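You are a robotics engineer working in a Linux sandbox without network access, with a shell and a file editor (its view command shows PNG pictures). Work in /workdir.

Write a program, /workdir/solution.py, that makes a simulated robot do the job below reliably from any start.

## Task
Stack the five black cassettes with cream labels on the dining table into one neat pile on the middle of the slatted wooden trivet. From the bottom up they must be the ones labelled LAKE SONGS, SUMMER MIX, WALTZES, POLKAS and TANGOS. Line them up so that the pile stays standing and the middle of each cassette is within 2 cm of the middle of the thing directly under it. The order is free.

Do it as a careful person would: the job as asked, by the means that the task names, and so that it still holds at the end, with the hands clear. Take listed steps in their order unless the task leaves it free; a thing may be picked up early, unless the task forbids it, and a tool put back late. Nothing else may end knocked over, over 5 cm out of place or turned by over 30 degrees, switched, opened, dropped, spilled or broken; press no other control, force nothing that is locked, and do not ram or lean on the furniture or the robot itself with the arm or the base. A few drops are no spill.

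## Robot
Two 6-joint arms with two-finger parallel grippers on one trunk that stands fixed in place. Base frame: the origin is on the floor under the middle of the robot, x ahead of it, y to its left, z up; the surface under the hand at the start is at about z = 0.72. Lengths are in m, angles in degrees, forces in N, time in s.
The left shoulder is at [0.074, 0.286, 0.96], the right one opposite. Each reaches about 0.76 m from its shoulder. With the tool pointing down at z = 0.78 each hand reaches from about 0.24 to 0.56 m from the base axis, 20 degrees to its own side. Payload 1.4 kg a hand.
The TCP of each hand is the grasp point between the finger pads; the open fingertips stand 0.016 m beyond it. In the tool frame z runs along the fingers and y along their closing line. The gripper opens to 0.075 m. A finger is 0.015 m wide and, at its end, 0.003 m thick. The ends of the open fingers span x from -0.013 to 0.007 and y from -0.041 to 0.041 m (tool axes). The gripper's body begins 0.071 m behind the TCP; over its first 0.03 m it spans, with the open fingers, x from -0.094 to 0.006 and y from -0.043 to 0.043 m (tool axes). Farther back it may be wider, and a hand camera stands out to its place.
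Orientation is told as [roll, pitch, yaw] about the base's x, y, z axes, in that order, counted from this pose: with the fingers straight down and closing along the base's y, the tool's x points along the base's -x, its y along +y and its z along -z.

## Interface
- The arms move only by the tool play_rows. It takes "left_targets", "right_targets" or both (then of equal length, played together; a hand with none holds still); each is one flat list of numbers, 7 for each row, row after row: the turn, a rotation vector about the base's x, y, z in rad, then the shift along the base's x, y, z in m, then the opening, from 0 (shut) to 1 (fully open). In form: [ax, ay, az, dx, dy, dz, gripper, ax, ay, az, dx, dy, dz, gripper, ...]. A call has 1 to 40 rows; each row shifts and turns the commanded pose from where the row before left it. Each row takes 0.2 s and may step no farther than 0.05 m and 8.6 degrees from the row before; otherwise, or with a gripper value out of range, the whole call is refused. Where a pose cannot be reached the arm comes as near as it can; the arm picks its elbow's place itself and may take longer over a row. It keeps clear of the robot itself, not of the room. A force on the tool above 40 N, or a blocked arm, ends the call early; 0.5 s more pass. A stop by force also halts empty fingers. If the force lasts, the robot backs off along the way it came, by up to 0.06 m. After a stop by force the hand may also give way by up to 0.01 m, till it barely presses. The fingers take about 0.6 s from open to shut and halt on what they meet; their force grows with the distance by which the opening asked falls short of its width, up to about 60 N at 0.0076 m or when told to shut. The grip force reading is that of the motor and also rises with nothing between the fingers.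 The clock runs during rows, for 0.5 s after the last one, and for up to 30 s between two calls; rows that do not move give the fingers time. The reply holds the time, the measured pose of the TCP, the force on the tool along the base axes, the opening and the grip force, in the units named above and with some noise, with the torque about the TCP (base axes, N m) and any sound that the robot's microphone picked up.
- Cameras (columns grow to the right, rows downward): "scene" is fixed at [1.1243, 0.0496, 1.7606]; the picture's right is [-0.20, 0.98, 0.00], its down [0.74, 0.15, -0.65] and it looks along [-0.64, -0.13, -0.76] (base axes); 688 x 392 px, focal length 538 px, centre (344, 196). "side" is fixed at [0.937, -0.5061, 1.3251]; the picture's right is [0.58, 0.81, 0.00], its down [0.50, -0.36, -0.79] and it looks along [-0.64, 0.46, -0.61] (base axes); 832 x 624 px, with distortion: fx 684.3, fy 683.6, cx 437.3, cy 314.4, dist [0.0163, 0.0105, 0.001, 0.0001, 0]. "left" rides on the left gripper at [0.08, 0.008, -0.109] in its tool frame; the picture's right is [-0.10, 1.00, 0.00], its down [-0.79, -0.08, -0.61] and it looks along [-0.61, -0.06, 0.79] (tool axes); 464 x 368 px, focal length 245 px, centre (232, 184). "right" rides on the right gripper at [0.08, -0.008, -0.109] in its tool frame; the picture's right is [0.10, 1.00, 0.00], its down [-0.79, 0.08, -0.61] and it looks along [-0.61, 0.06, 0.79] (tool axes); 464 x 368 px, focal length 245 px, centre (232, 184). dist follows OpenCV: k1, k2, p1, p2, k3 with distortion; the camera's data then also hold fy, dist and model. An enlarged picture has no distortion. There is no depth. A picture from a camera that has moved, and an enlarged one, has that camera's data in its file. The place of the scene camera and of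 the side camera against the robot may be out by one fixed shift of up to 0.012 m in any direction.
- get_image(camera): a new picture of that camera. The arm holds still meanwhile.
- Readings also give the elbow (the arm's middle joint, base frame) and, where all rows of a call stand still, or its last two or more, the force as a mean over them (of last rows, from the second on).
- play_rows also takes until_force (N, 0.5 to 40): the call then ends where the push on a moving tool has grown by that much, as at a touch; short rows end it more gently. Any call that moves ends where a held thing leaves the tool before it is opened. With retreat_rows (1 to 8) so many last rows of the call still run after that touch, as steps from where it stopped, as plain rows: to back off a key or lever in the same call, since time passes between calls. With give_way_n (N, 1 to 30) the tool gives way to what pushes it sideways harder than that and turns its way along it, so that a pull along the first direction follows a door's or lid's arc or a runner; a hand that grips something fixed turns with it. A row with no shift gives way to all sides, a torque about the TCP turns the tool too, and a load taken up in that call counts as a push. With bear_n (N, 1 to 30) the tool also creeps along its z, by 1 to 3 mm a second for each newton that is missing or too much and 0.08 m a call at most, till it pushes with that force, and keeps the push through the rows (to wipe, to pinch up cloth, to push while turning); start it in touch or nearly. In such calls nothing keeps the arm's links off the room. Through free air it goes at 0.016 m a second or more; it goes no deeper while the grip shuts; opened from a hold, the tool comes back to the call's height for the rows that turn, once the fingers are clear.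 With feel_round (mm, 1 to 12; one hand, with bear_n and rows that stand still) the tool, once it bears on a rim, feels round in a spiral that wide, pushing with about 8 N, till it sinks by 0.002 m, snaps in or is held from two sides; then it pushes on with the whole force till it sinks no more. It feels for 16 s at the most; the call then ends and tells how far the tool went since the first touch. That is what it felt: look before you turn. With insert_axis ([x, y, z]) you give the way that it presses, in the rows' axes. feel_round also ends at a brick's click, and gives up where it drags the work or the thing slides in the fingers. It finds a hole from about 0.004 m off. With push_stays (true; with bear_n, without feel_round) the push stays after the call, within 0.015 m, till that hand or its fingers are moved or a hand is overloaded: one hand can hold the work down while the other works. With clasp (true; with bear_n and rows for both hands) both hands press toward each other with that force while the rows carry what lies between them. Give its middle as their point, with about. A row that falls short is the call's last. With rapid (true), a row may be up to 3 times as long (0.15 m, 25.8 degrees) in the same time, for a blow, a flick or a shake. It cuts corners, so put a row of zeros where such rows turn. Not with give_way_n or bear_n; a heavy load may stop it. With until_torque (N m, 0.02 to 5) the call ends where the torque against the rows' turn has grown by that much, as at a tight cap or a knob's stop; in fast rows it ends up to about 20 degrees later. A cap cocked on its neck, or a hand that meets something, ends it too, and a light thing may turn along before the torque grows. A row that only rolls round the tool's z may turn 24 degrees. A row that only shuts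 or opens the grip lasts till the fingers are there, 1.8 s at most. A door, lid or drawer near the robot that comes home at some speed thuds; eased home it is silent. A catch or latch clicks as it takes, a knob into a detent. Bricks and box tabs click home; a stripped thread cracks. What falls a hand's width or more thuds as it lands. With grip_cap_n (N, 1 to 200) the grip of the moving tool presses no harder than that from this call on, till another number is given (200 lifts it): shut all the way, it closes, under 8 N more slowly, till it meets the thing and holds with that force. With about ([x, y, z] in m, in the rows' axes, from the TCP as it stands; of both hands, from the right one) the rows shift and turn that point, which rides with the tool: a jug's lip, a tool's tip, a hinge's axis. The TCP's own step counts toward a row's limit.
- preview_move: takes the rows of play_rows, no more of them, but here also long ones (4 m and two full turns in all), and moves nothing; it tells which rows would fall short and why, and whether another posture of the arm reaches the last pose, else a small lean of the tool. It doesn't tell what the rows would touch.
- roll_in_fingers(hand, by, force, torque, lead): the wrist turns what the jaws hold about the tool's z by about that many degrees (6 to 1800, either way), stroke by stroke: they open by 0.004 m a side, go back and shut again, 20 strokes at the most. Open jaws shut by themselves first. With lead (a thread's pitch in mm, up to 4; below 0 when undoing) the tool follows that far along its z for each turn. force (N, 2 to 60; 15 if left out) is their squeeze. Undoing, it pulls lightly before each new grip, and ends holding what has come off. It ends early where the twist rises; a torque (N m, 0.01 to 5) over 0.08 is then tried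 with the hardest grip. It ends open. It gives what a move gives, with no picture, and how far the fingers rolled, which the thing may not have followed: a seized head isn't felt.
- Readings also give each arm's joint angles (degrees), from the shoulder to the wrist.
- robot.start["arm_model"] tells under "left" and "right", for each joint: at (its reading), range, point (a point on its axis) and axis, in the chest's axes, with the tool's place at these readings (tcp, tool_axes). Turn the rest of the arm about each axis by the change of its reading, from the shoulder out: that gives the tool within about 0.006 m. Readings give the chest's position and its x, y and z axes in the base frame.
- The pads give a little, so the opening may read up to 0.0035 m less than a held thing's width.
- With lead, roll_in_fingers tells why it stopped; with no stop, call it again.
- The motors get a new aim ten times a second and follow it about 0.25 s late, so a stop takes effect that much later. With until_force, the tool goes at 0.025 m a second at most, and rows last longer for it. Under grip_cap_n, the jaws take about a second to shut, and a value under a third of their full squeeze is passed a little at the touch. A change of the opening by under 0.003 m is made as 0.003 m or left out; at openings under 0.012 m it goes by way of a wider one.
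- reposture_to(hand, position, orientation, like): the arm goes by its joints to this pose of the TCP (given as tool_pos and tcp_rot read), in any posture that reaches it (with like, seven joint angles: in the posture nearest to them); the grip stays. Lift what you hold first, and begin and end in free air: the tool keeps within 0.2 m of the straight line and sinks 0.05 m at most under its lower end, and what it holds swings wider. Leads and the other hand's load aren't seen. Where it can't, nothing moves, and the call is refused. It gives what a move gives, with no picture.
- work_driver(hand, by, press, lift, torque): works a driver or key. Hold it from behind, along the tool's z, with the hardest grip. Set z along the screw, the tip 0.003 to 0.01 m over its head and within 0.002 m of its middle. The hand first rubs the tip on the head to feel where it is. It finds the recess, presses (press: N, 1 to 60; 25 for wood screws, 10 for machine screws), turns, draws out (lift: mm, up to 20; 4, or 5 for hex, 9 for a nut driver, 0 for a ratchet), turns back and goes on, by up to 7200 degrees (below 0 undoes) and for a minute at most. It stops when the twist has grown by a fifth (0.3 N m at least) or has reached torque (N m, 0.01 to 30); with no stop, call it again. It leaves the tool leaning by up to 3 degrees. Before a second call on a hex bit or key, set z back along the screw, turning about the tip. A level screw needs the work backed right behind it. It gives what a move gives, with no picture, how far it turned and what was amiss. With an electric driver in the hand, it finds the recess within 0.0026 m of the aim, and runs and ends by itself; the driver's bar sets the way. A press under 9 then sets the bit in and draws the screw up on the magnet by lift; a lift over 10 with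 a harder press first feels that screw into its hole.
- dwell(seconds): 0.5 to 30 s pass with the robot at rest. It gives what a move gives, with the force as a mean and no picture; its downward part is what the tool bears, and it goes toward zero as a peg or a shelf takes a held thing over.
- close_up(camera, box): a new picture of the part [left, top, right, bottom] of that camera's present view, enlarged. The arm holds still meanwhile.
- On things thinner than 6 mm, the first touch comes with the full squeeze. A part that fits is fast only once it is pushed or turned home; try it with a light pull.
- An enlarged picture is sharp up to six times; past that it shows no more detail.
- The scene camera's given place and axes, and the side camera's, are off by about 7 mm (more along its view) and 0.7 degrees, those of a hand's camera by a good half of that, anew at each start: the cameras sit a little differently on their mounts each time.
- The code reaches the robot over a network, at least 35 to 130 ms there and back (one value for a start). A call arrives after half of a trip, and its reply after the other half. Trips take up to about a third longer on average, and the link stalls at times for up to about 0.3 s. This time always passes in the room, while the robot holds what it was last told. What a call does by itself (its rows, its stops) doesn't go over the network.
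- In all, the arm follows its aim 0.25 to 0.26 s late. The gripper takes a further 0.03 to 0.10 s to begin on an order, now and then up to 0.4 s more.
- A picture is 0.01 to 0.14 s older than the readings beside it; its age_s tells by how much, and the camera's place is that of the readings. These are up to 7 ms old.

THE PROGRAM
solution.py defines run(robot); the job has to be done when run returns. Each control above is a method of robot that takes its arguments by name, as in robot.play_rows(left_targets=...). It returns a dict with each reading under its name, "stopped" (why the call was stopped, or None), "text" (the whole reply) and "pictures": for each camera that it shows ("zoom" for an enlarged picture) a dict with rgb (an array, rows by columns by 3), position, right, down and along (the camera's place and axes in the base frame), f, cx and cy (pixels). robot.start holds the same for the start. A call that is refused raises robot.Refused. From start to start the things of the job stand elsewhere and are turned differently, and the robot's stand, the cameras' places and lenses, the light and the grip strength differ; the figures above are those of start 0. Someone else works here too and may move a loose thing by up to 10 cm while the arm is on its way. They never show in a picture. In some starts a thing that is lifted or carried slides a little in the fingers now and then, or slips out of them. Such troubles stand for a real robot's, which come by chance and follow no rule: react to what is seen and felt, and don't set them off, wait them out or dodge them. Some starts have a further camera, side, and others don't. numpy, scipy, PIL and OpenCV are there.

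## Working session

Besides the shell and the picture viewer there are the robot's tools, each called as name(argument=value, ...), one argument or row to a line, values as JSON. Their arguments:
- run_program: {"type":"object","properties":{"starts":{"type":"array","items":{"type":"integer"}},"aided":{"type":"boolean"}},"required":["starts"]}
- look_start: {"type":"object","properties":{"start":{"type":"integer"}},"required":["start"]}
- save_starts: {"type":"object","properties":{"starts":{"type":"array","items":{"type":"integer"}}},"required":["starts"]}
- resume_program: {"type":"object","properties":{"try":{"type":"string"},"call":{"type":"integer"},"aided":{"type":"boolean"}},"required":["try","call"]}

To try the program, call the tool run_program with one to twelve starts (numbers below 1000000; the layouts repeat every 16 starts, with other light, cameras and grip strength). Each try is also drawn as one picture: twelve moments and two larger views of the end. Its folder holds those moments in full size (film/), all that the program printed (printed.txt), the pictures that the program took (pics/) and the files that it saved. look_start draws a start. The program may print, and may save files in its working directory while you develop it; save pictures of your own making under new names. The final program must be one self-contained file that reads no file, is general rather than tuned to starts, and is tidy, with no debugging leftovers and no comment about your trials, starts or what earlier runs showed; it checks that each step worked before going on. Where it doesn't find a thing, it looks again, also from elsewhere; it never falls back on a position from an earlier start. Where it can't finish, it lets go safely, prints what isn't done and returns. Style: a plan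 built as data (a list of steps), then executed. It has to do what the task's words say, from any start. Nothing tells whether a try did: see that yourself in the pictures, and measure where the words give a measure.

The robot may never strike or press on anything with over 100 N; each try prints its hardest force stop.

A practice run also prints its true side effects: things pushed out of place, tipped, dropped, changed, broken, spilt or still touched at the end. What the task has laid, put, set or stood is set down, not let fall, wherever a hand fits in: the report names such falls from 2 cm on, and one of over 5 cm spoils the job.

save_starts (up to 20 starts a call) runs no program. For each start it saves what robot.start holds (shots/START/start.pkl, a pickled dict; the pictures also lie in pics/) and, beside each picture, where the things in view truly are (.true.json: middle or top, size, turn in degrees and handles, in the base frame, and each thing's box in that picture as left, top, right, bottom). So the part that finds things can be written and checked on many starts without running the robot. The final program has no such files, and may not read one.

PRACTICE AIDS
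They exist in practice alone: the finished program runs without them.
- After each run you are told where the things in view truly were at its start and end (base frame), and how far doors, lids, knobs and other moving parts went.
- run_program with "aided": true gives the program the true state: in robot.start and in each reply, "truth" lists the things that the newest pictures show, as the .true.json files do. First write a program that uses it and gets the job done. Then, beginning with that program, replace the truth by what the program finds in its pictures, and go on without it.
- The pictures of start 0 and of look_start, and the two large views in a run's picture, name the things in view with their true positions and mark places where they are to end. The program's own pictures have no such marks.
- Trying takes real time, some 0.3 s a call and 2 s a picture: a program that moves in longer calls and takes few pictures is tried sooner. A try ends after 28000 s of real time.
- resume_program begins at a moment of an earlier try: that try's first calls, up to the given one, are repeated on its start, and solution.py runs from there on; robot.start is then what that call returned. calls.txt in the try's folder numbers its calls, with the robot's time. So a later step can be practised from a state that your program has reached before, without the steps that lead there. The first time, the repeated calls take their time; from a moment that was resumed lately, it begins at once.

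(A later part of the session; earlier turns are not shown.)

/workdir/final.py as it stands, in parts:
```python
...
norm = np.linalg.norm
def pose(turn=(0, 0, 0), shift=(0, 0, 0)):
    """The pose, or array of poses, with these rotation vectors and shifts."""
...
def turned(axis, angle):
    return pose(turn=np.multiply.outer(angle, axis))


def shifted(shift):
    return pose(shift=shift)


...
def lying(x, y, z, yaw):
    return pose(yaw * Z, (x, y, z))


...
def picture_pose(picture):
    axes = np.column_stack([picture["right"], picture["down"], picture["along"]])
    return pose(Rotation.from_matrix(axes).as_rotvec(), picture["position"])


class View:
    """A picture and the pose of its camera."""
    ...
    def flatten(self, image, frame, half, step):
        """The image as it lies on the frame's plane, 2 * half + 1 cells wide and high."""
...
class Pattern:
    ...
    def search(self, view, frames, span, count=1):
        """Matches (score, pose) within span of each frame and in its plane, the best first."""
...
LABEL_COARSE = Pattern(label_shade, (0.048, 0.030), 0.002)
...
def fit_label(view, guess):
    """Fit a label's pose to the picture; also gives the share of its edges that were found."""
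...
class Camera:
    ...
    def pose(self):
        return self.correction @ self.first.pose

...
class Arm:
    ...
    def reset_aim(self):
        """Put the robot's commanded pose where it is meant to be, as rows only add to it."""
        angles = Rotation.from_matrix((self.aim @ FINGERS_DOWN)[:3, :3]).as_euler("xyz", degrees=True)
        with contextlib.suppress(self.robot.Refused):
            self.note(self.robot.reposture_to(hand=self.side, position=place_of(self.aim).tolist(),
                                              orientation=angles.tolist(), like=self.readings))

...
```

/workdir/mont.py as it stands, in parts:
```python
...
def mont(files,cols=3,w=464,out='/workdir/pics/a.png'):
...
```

run_program(
  starts=[212,213,214,215,216,217,218,219,220,221,222,223],
  aided=false,
)

```text
start 212: the program ran to its end; ended at 371 s after 299 calls; force stops 0; side effects: none; picture: runs/028_start212/film.png
truly, at the start (base frame, m): cassette middle [0.546, 0.268, 0.725], turned -90.0 degrees; slatted trivet middle [0.67, -0.052, 0.724], turned -137.0 degrees; cassette middle [0.542, -0.27, 0.725], turned -90.0 degrees; cassette middle [0.378, 0.098, 0.725], turned -90.0 degrees; cassette middle [0.477, -0.023, 0.725], turned -90.0 degrees; cassette middle [0.402, -0.201, 0.725], turned -90.0 degrees
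truly, at the end (base frame, m): cassette middle [0.674, -0.051, 0.733], turned -160.0 degrees; slatted trivet middle [0.67, -0.052, 0.724], turned -137.0 degrees; cassette middle [0.673, -0.052, 0.744], turned -160.0 degrees; cassette middle [0.675, -0.054, 0.755], turned -160.0 degrees; cassette middle [0.675, -0.052, 0.766], turned -159.0 degrees; cassette middle [0.674, -0.051, 0.777], turned -159.0 degrees
put: the right arm was stopped: stopped in row 15 (right hand): the held thing left the tool; the commanded pose is now the measured one
All five cassettes are stacked.

start 213: the program ran to its end; ended at 276 s after 217 calls; force stops 0; side effects: none; picture: runs/028_start213/film.png
truly, at the start (base frame, m): cassette middle [0.561, 0.255, 0.725], turned -90.0 degrees; slatted trivet middle [0.556, 0.018, 0.724], turned 178.0 degrees; cassette middle [0.551, -0.26, 0.725], turned -90.0 degrees; cassette middle [0.31, 0.182, 0.725], turned -90.0 degrees; cassette middle [0.312, 0.018, 0.725], turned -90.0 degrees; cassette middle [0.418, -0.218, 0.725], turned -90.0 degrees
truly, at the end (base frame, m): cassette middle [0.555, 0.016, 0.733], turned 0.0 degrees; slatted trivet middle [0.556, 0.018, 0.724], turned 178.0 degrees; cassette middle [0.555, 0.018, 0.744], turned 180.0 degrees; cassette middle [0.555, 0.015, 0.755], turned 0.0 degrees; cassette middle [0.555, 0.015, 0.766], turned 0.0 degrees; cassette middle [0.553, 0.018, 0.777], turned 179.0 degrees
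All five cassettes are stacked.

start 214: the program ran to its end; ended at 275 s after 239 calls; force stops 0; side effects: none; picture: runs/028_start214/film.png
truly, at the start (base frame, m): cassette middle [0.513, 0.223, 0.725], turned -90.0 degrees; slatted trivet middle [0.584, -0.04, 0.724], turned -171.0 degrees; cassette middle [0.491, -0.257, 0.725], turned -90.0 degrees; cassette middle [0.326, 0.143, 0.725], turned -90.0 degrees; cassette middle [0.431, 0.03, 0.725], turned -90.0 degrees; cassette middle [0.404, -0.199, 0.725], turned -90.0 degrees
truly, at the end (base frame, m): cassette middle [0.584, -0.041, 0.733], turned -5.0 degrees; slatted trivet middle [0.584, -0.04, 0.724], turned -171.0 degrees; cassette middle [0.581, -0.041, 0.744], turned 175.0 degrees; cassette middle [0.582, -0.042, 0.755], turned 175.0 degrees; cassette middle [0.583, -0.041, 0.766], turned 175.0 degrees; cassette middle [0.585, -0.04, 0.777], turned 175.0 degrees
take: WALTZES is not where it was
All five cassettes are stacked.

start 215: the program ran to its end; ended at 397 s after 307 calls; force stops 0; side effects: none; picture: runs/028_start215/film.png
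truly, at the start (base frame, m): cassette middle [0.583, 0.26, 0.725], turned -90.0 degrees; slatted trivet middle [0.682, 0.013, 0.724], turned 144.0 degrees; cassette middle [0.613, -0.299, 0.725], turned -90.0 degrees; cassette middle [0.482, 0.097, 0.725], turned -90.0 degrees; cassette middle [0.392, -0.065, 0.725], turned -90.0 degrees; cassette middle [0.421, -0.268, 0.725], turned -90.0 degrees
truly, at the end (base frame, m): cassette middle [0.68, 0.012, 0.733], turned -25.0 degrees; slatted trivet middle [0.682, 0.013, 0.724], turned 144.0 degrees; cassette middle [0.681, 0.012, 0.744], turned 155.0 degrees; cassette middle [0.683, 0.011, 0.755], turned -25.0 degrees; cassette middle [0.683, 0.011, 0.766], turned -25.0 degrees; cassette middle [0.683, 0.012, 0.777], turned -25.0 degrees
All five cassettes are stacked.

start 216: the program ran to its end; ended at 298 s after 242 calls; force stops 0; side effects: none; picture: runs/028_start216/film.png
truly, at the start (base frame, m): cassette middle [0.563, 0.244, 0.725], turned -90.0 degrees; slatted trivet middle [0.561, -0.067, 0.724], turned -14.0 degrees; cassette middle [0.478, -0.334, 0.725], turned -90.0 degrees; cassette middle [0.265, 0.08, 0.725], turned -90.0 degrees; cassette middle [0.411, -0.09, 0.725], turned -90.0 degrees; cassette middle [0.278, -0.242, 0.725], turned -90.0 degrees
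truly, at the end (base frame, m): cassette middle [0.561, -0.07, 0.733], turned -11.0 degrees; slatted trivet middle [0.561, -0.067, 0.724], turned -14.0 degrees; cassette middle [0.562, -0.07, 0.744], turned -11.0 degrees; cassette middle [0.563, -0.068, 0.755], turned 170.0 degrees; cassette middle [0.563, -0.069, 0.766], turned 170.0 degrees; cassette middle [0.564, -0.07, 0.777], turned 170.0 degrees
take: SUMMER MIX is not where it was
All five cassettes are stacked.

start 217: the program ran to its end; ended at 269 s after 211 calls; force stops 0; side effects: none; picture: runs/028_start217/film.png
truly, at the start (base frame, m): cassette middle [0.565, 0.215, 0.725], turned -90.0 degrees; slatted trivet middle [0.573, -0.042, 0.724], turned 86.0 degrees; cassette middle [0.468, -0.323, 0.725], turned -90.0 degrees; cassette middle [0.322, 0.162, 0.725], turned -90.0 degrees; cassette middle [0.425, 0.045, 0.725], turned -90.0 degrees; cassette middle [0.343, -0.229, 0.725], turned -90.0 degrees
truly, at the end (base frame, m): cassette middle [0.573, -0.046, 0.733], turned 1.0 degrees; slatted trivet middle [0.573, -0.042, 0.724], turned 86.0 degrees; cassette middle [0.574, -0.046, 0.744], turned 1.0 degrees; cassette middle [0.574, -0.046, 0.755], turned -179.0 degrees; cassette middle [0.575, -0.046, 0.766], turned -179.0 degrees; cassette middle [0.575, -0.046, 0.777], turned -179.0 degrees
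All five cassettes are stacked.

start 218: the program ran to its end; ended at 275 s after 210 calls; force stops 0; side effects: none; picture: runs/028_start218/film.png
truly, at the start (base frame, m): cassette middle [0.531, 0.243, 0.725], turned -90.0 degrees; slatted trivet middle [0.59, -0.068, 0.724], turned -159.0 degrees; cassette middle [0.447, -0.328, 0.725], turned -90.0 degrees; cassette middle [0.404, 0.224, 0.725], turned -90.0 degrees; cassette middle [0.297, -0.087, 0.725], turned -90.0 degrees; cassette middle [0.303, -0.252, 0.725], turned -90.0 degrees
truly, at the end (base frame, m): cassette middle [0.59, -0.07, 0.733], turned -10.0 degrees; slatted trivet middle [0.59, -0.068, 0.724], turned -159.0 degrees; cassette middle [0.59, -0.07, 0.744], turned -10.0 degrees; cassette middle [0.592, -0.069, 0.755], turned 170.0 degrees; cassette middle [0.591, -0.068, 0.766], turned 171.0 degrees; cassette middle [0.591, -0.07, 0.777], turned 171.0 degrees
All five cassettes are stacked.

start 219: the program ran to its end; ended at 283 s after 228 calls; force stops 0; side effects: none; picture: runs/028_start219/film.png
truly, at the start (base frame, m): cassette middle [0.49, 0.254, 0.725], turned -90.0 degrees; slatted trivet middle [0.595, -0.01, 0.724], turned -157.0 degrees; cassette middle [0.554, -0.275, 0.725], turned -90.0 degrees; cassette middle [0.356, 0.143, 0.725], turned -90.0 degrees; cassette middle [0.42, -0.113, 0.725], turned -90.0 degrees; cassette middle [0.466, -0.253, 0.725], turned -90.0 degrees
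truly, at the end (base frame, m): cassette middle [0.597, -0.011, 0.733], turned 5.0 degrees; slatted trivet middle [0.595, -0.01, 0.724], turned -157.0 degrees; cassette middle [0.597, -0.01, 0.744], turned -175.0 degrees; cassette middle [0.598, -0.011, 0.755], turned -175.0 degrees; cassette middle [0.597, -0.012, 0.766], turned -175.0 degrees; cassette middle [0.597, -0.011, 0.777], turned -175.0 degrees
take: the right arm was stopped: stopped in row 4 (right hand): the held thing left the tool; the commanded pose is now the measured one
All five cassettes are stacked.

start 220: the program ran to its end; ended at 305 s after 238 calls; force stops 0; side effects: none; picture: runs/028_start220/film.png
truly, at the start (base frame, m): cassette middle [0.605, 0.268, 0.725], turned -90.0 degrees; slatted trivet middle [0.66, 0.016, 0.724], turned 32.0 degrees; cassette middle [0.544, -0.21, 0.725], turned -90.0 degrees; cassette middle [0.399, 0.235, 0.725], turned -90.0 degrees; cassette middle [0.37, 0.054, 0.725], turned -90.0 degrees; cassette middle [0.39, -0.084, 0.725], turned -90.0 degrees
truly, at the end (base frame, m): cassette middle [0.655, 0.014, 0.733], turned 0.0 degrees; slatted trivet middle [0.66, 0.016, 0.724], turned 32.0 degrees; cassette middle [0.656, 0.016, 0.744], turned -180.0 degrees; cassette middle [0.656, 0.015, 0.755], turned 180.0 degrees; cassette middle [0.656, 0.014, 0.766], turned 0.0 degrees; cassette middle [0.658, 0.011, 0.777], turned -1.0 degrees
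All five cassettes are stacked.

start 221: the program ran to its end; ended at 345 s after 264 calls; force stops 0; side effects: none; picture: runs/028_start221/film.png
truly, at the start (base frame, m): cassette middle [0.55, 0.324, 0.725], turned -90.0 degrees; slatted trivet middle [0.593, -0.013, 0.724], turned -163.0 degrees; cassette middle [0.615, -0.34, 0.725], turned -90.0 degrees; cassette middle [0.423, 0.146, 0.725], turned -90.0 degrees; cassette middle [0.393, -0.017, 0.725], turned -90.0 degrees; cassette middle [0.403, -0.139, 0.725], turned -90.0 degrees
truly, at the end (base frame, m): cassette middle [0.592, -0.014, 0.733], turned 180.0 degrees; slatted trivet middle [0.593, -0.013, 0.724], turned -163.0 degrees; cassette middle [0.596, -0.012, 0.744], turned 180.0 degrees; cassette middle [0.597, -0.014, 0.755], turned 179.0 degrees; cassette middle [0.595, -0.012, 0.766], turned 180.0 degrees; cassette middle [0.593, -0.012, 0.777], turned 180.0 degrees
drag: SUMMER MIX is not where it was
All five cassettes are stacked.

start 222: the program ran to its end; ended at 299 s after 242 calls; force stops 0; side effects: none; picture: runs/028_start222/film.png
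truly, at the start (base frame, m): cassette middle [0.446, 0.194, 0.725], turned -90.0 degrees; slatted trivet middle [0.557, -0.05, 0.724], turned -131.0 degrees; cassette middle [0.531, -0.322, 0.725], turned -90.0 degrees; cassette middle [0.359, 0.148, 0.725], turned -90.0 degrees; cassette middle [0.327, -0.032, 0.725], turned -90.0 degrees; cassette middle [0.414, -0.184, 0.725], turned -90.0 degrees; small dish middle [0.76, -0.372, 0.731], turned -90.0 degrees
truly, at the end (base frame, m): cassette middle [0.556, -0.051, 0.733], turned -10.0 degrees; slatted trivet middle [0.557, -0.05, 0.724], turned -131.0 degrees; cassette middle [0.556, -0.051, 0.744], turned -10.0 degrees; cassette middle [0.556, -0.05, 0.755], turned 170.0 degrees; cassette middle [0.556, -0.051, 0.766], turned 170.0 degrees; cassette middle [0.557, -0.05, 0.777], turned 170.0 degrees
take: LAKE SONGS is not where it was
All five cassettes are stacked.

start 223: the program ran to its end; ended at 346 s after 279 calls; force stops 0; side effects: none; picture: runs/028_start223/film.png
truly, at the start (base frame, m): cassette middle [0.544, 0.32, 0.725], turned -90.0 degrees; slatted trivet middle [0.593, -0.115, 0.724], turned -26.0 degrees; cassette middle [0.511, -0.294, 0.725], turned -90.0 degrees; cassette middle [0.409, 0.136, 0.725], turned -90.0 degrees; cassette middle [0.328, -0.012, 0.725], turned -90.0 degrees; cassette middle [0.399, -0.137, 0.725], turned -90.0 degrees
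truly, at the end (base frame, m): cassette middle [0.595, -0.115, 0.733], turned 155.0 degrees; slatted trivet middle [0.593, -0.115, 0.724], turned -26.0 degrees; cassette middle [0.599, -0.116, 0.744], turned -26.0 degrees; cassette middle [0.598, -0.115, 0.755], turned 154.0 degrees; cassette middle [0.596, -0.117, 0.766], turned 154.0 degrees; cassette middle [0.597, -0.115, 0.777], turned 154.0 degrees
put: the right arm was stopped: stopped in row 9 (right hand): the held thing left the tool; the commanded pose is now the measured one
All five cassettes are stacked.
```

```bash
cd /workdir && cmp solution.py final.py && echo same && cat dev.py | head -60; cat mont.py; ls runs/028_start223/pics | head -60 | tr '\n' ' '; cat runs/028_start223/calls.txt | wc -l; ls runs/028_start223/pics/*.png | wc -l; grep -c -E "close_up|get_image" runs/028_start223/calls.txt
```

```text
same
import sys;sys.path.insert(0,'/workdir')
from prog import *
import pickle
np.set_printoptions(suppress=True,linewidth=200,precision=1)
def grip(end,lean,off,h=.0015):
    return turned(Z,end)@shifted([-off,0,h-CASSETTE[2]])@turned(Y,-lean*DEGREE)@FINGERS_DOWN@shifted([-.006,0,-.0165])
def up(T,h): return shifted(h*Z)@T
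def d6(a,b):
    d=difference(a,b);return f"{d[3:]*1e3}mm {d[:3]/DEGREE}deg"
def tpose(t): return lying(*t['centre'][:2],t['centre'][2]+.0055,t['yaw']*DEGREE)
def st(a,tag,target=None):
    r=a.reply;s=a.side
    print(tag,'lag',(a.chain.joints(a.aim)-a.joints)/DEGREE,'F',r[s+'_ft_force'],'w',a.width,r[s+'_grip_force'],'' if target is None else 'miss '+d6(a.pose(),target))
import json,glob
from PIL import Image
def loadpic(run,n):
    f=glob.glob(f'/workdir/runs/{run}/pics/{n:03d}_*.png')[0];j=json.load(open(f[:-4]+'.json'));j['rgb']=np.array(Image.open(f).convert('RGB'));return j
def picfile(run,call):
    calls=[int(l.split()[0]) for l in open(f'/workdir/runs/{run}/calls.txt') if l.split()[-1] in('close_up','get_image')]
    fs=[f for f in sorted(glob.glob(f'/workdir/runs/{run}/pics/*.png'),key=lambda f:int(f.split('/')[-1].split('_')[0])) if not f.split('/')[-1].startswith('000')]
    assert len(fs)==len(calls),(len(fs),len(calls))
    return fs[max(i for i,c in enumerate(calls) if c<=call)]
def callpic(run,call):
    f=picfile(run,call);j=json.load(open(f[:-4]+'.json'));j['rgb']=np.array(Image.open(f).convert('RGB'));return j
import sys,cv2,numpy as np
def mont(files,cols=3,w=464,out='/workdir/pics/a.png'):
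    ims=[]
    for f in files:
        im=cv2.imread(f) if isinstance(f,str) else f
        h=int(w*.79);s=min(w/im.shape[1],h/im.shape[0]);im=cv2.resize(im,None,fx=s,fy=s,interpolation=cv2.INTER_AREA)
        c=np.zeros((h,w,3),'u1');c[:im.shape[0],:im.shape[1]]=im[:h,:w]
        if isinstance(f,str):cv2.putText(c,f.split('/')[-1],(3,12),0,.45,(0,255,0),1)
        ims.append(c)
    while len(ims)%cols:ims.append(ims[0]*0)
    cv2.imwrite(out,np.vstack([np.hstack(ims[i:i+cols]) for i in range(0,len(ims),cols)]))
if __name__=='__main__':
    import glob
    d=sys.argv[1];cols=int(sys.argv[2]);mont([glob.glob(f'/workdir/runs/{d}/pics/{int(n):03d}_*.png')[0] for n in sys.argv[3:]],cols)
000_left.json 000_left.png 000_right.json 000_right.png 000_scene.json 000_scene.png 000_side.json 000_side.png 003_scene.json 003_scene.png 004_zoom.json 004_zoom.png 005_zoom.json 005_zoom.png 006_zoom.json 006_zoom.png 007_zoom.json 007_zoom.png 008_zoom.json 008_zoom.png 009_zoom.json 009_zoom.png 010_zoom.json 010_zoom.png 011_zoom.json 011_zoom.png 012_side.json 012_side.png 013_zoom.json 013_zoom.png 014_zoom.json 014_zoom.png 015_zoom.json 015_zoom.png 016_zoom.json 016_zoom.png 017_zoom.json 017_zoom.png 018_zoom.json 018_zoom.png 019_zoom.json 019_zoom.png 020_zoom.json 020_zoom.png 021_scene.json 021_scene.png 022_zoom.json 022_zoom.png 026_zoom.json 026_zoom.png 028_zoom.json 028_zoom.png 031_zoom.json 031_zoom.png 032_zoom.json 032_zoom.png 034_zoom.json 034_zoom.png 035_zoom.json 035_zoom.png 279
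125
121
```

```bash
cd /workdir && cat > t32.py <<'EOF'
# rectified views of the pile's top at each survey (chronological), for reading by eye
import sys,glob,json,cv2,numpy as np
import final as F
rows=[]
for run in sys.argv[1:]:
    calls=[l.split()[-1] for l in open(f'runs/{run}/calls.txt')]
    fs=[f for f in sorted(glob.glob(f'runs/{run}/pics/*.png'),key=lambda f:int(f.split('/')[-1].split('_')[0])) if not f.split('/')[-1].startswith('000')]
    idx=[i for i,c in enumerate(calls) if c in('close_up','get_image')]
    assert len(idx)==len(fs)
    def load(f):
        j=json.load(open(f[:-4]+'.json'));j['rgb']=cv2.imread(f)[...,::-1].copy();return F.View(j,F.picture_pose(j))
    def hit(v,z):
        d=v.pose[:3,:3]@np.append((v.size/2-v.centre)/v.focal,1);e=v.pose[:3,3];return e+d*(z-e[2])/d[2]
    last=load(fs[-1]);pile=hit(last,0.783)
    tiles=[];prev=None
    for i,f in zip(idx,fs):
        k=i
        while k>0 and calls[k] in('close_up','get_image'):k-=1
        if calls[k]!='reposture_to' or calls[i]!='close_up':continue
        v=load(f)
        if np.linalg.norm(v.pose[:3,3]-last.pose[:3,3])>1e-3:continue
        z=0.739+0.011*min(len(tiles),4);p=hit(v,z)
        if np.linalg.norm((p-pile)[:2])>0.03:continue
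        best=None
        for dz in(0,-0.011):
            p=hit(v,z+dz)
            m=F.LABEL_COARSE.search(v,F.lying(*p,0)@F.turned(F.Z,np.arange(0,360,10)*F.DEGREE),0.02)[0]
            if best is None or m[0]>best[0]:best=m
        if best[0]<0.4:continue
        fr,share=F.fit_label(v,best[1])
        t=v.flatten(v.rgb,fr@F.shifted(0.015*F.Y),(110,32),0.00043)[::-1,:,::-1].clip(0,255).astype('u1')
        g=cv2.GaussianBlur(t.min(2).astype('f4'),(0,0),1.5)[8:50,15:-15]
        if prev is not None and cv2.matchTemplate(g,prev[4:-4,4:-4],cv2.TM_CCOEFF_NORMED).max()>0.8:continue
        prev=g;tiles.append(np.ascontiguousarray(t))
    lab=np.zeros((65,60,3),'u1');cv2.putText(lab,run[-3:],(2,40),0,.8,(0,255,0),2)
    tiles+= [np.zeros((65,221,3),'u1')]*(6-len(tiles))
    rows.append(np.hstack([lab]+tiles[:6]))
cv2.imwrite('pics/a.png',np.vstack(rows))
EOF
python t32.py $(ls runs | grep ^027_) && cp pics/a.png pics/order1.png && python t32.py $(ls runs | grep ^028_) && cp pics/a.png pics/order2.png
```

```text
(no output)
```

View /workdir/pics/order1.png

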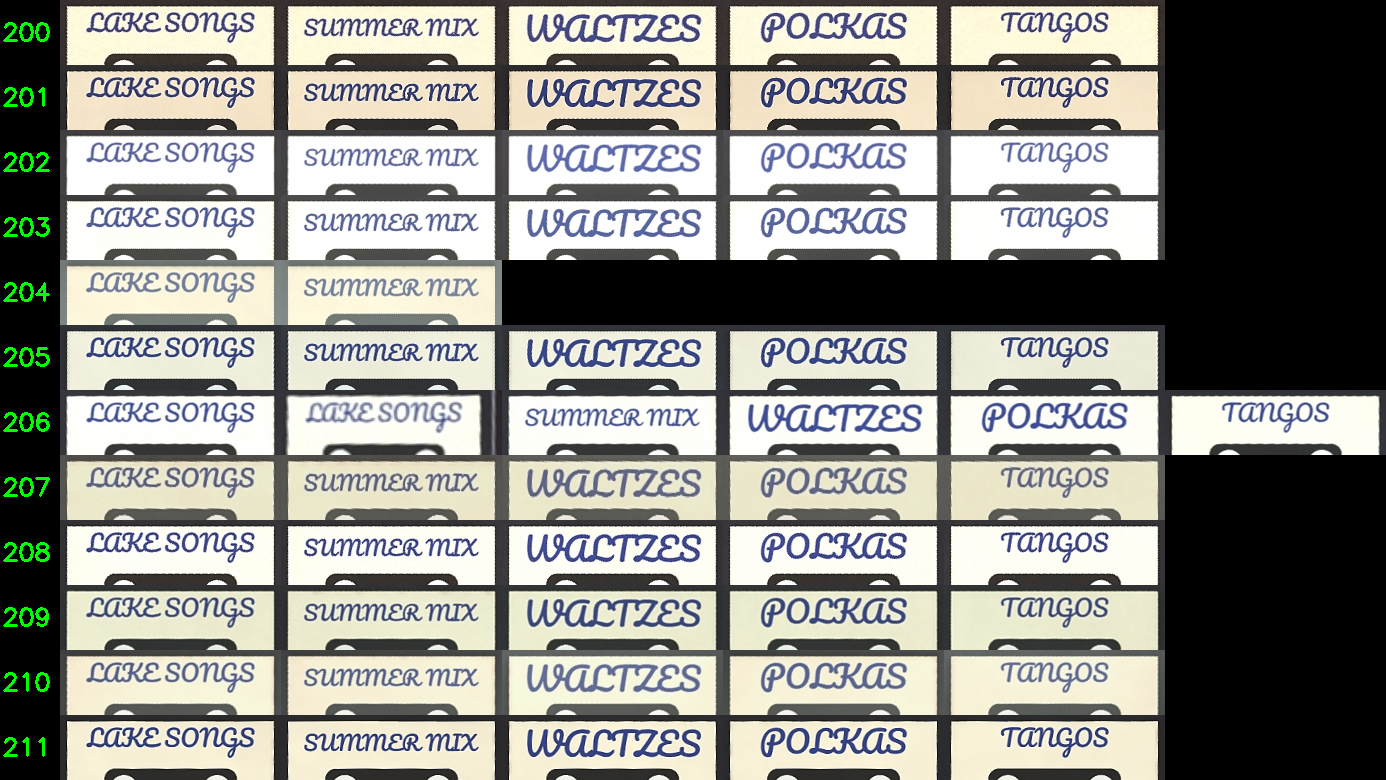

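View /workdir/pics/order2.png

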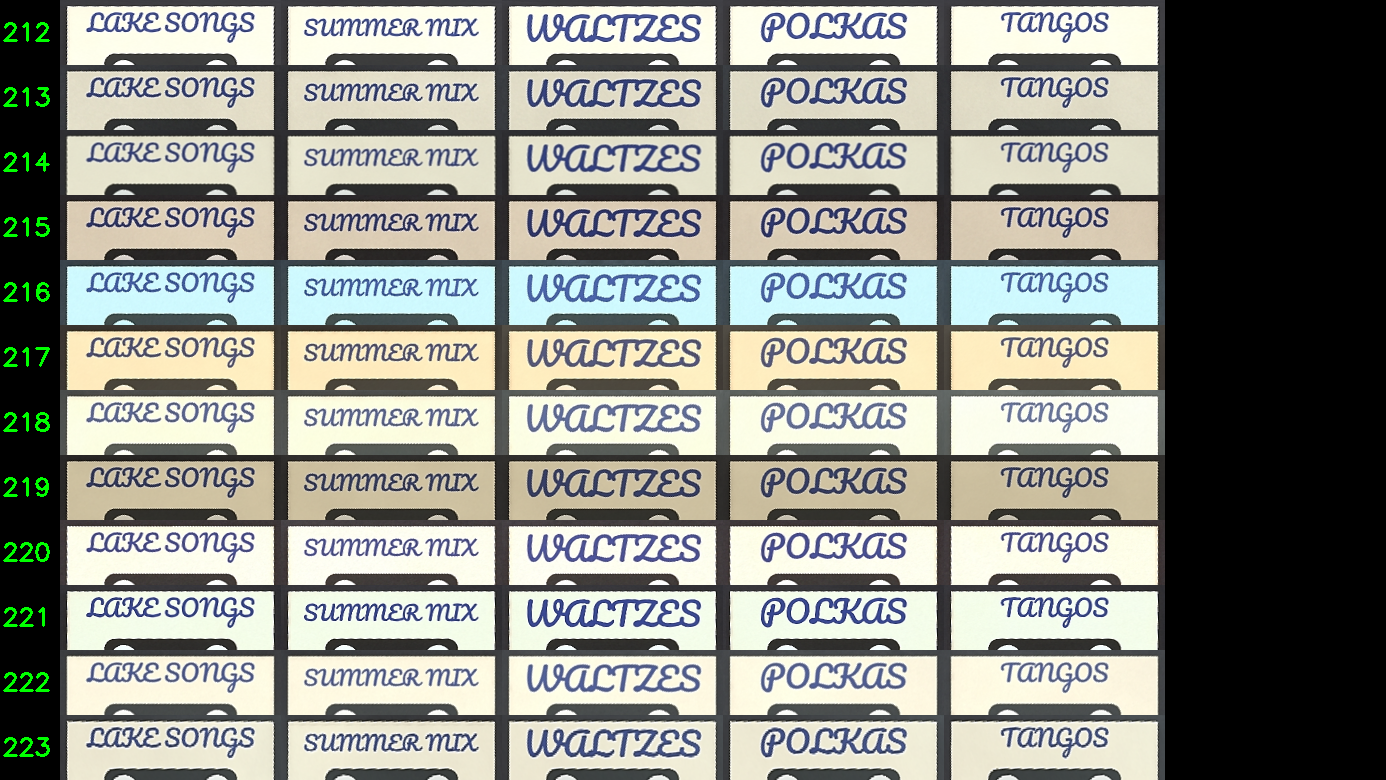

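```bash
cd /workdir && python - <<'EOF'
import glob,cv2
from mont import mont
run='027_start204'
calls=[l.split()[-1] for l in open(f'runs/{run}/calls.txt')]
fs=[f for f in sorted(glob.glob(f'runs/{run}/pics/*.png'),key=lambda f:int(f.split('/')[-1].split('_')[0])) if not f.split('/')[-1].startswith('000')]
idx=[i for i,c in enumerate(calls) if c in('close_up','get_image')]
groups={}
for i,f in zip(idx,fs):
    k=i
    while k>0 and calls[k] in('close_up','get_image'):k-=1
    if calls[k]=='reposture_to':groups.setdefault(k,[]).append(f)
print({k:len(v) for k,v in groups.items()})
mont([v[-1] for v in groups.values()][1:],4,360)
EOF
```

```text
{3: 20, 141: 6, 203: 4, 233: 3, 266: 2, 300: 1}
```

View /workdir/pics/a.png

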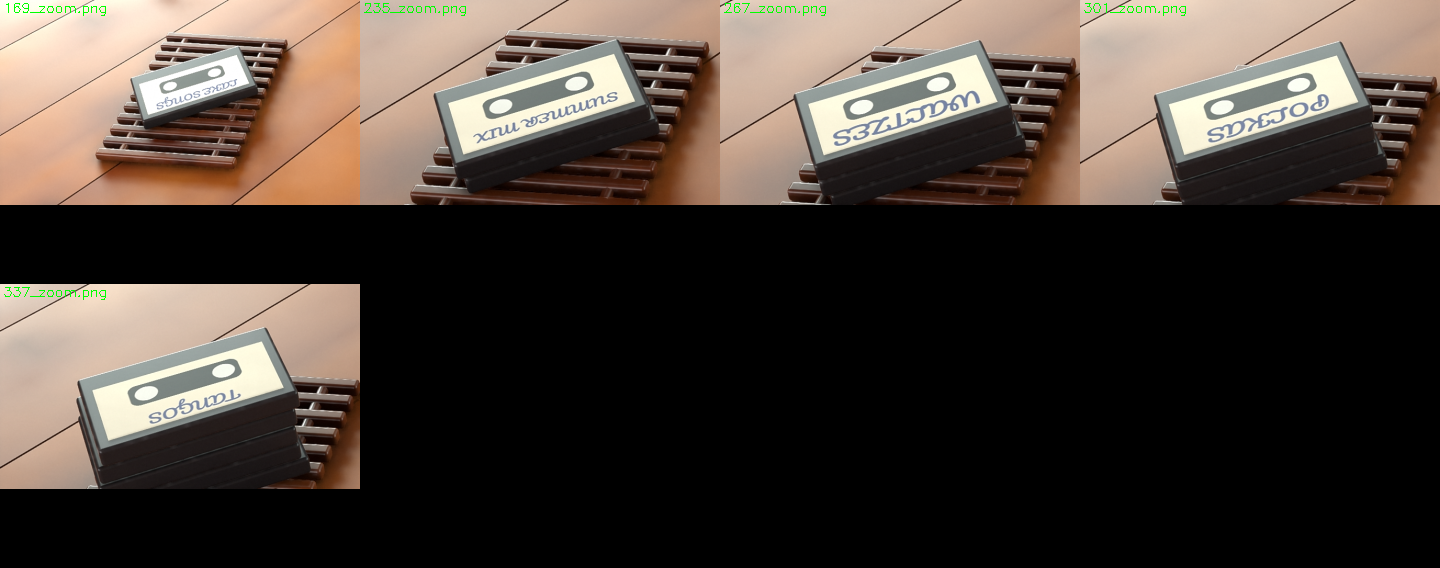

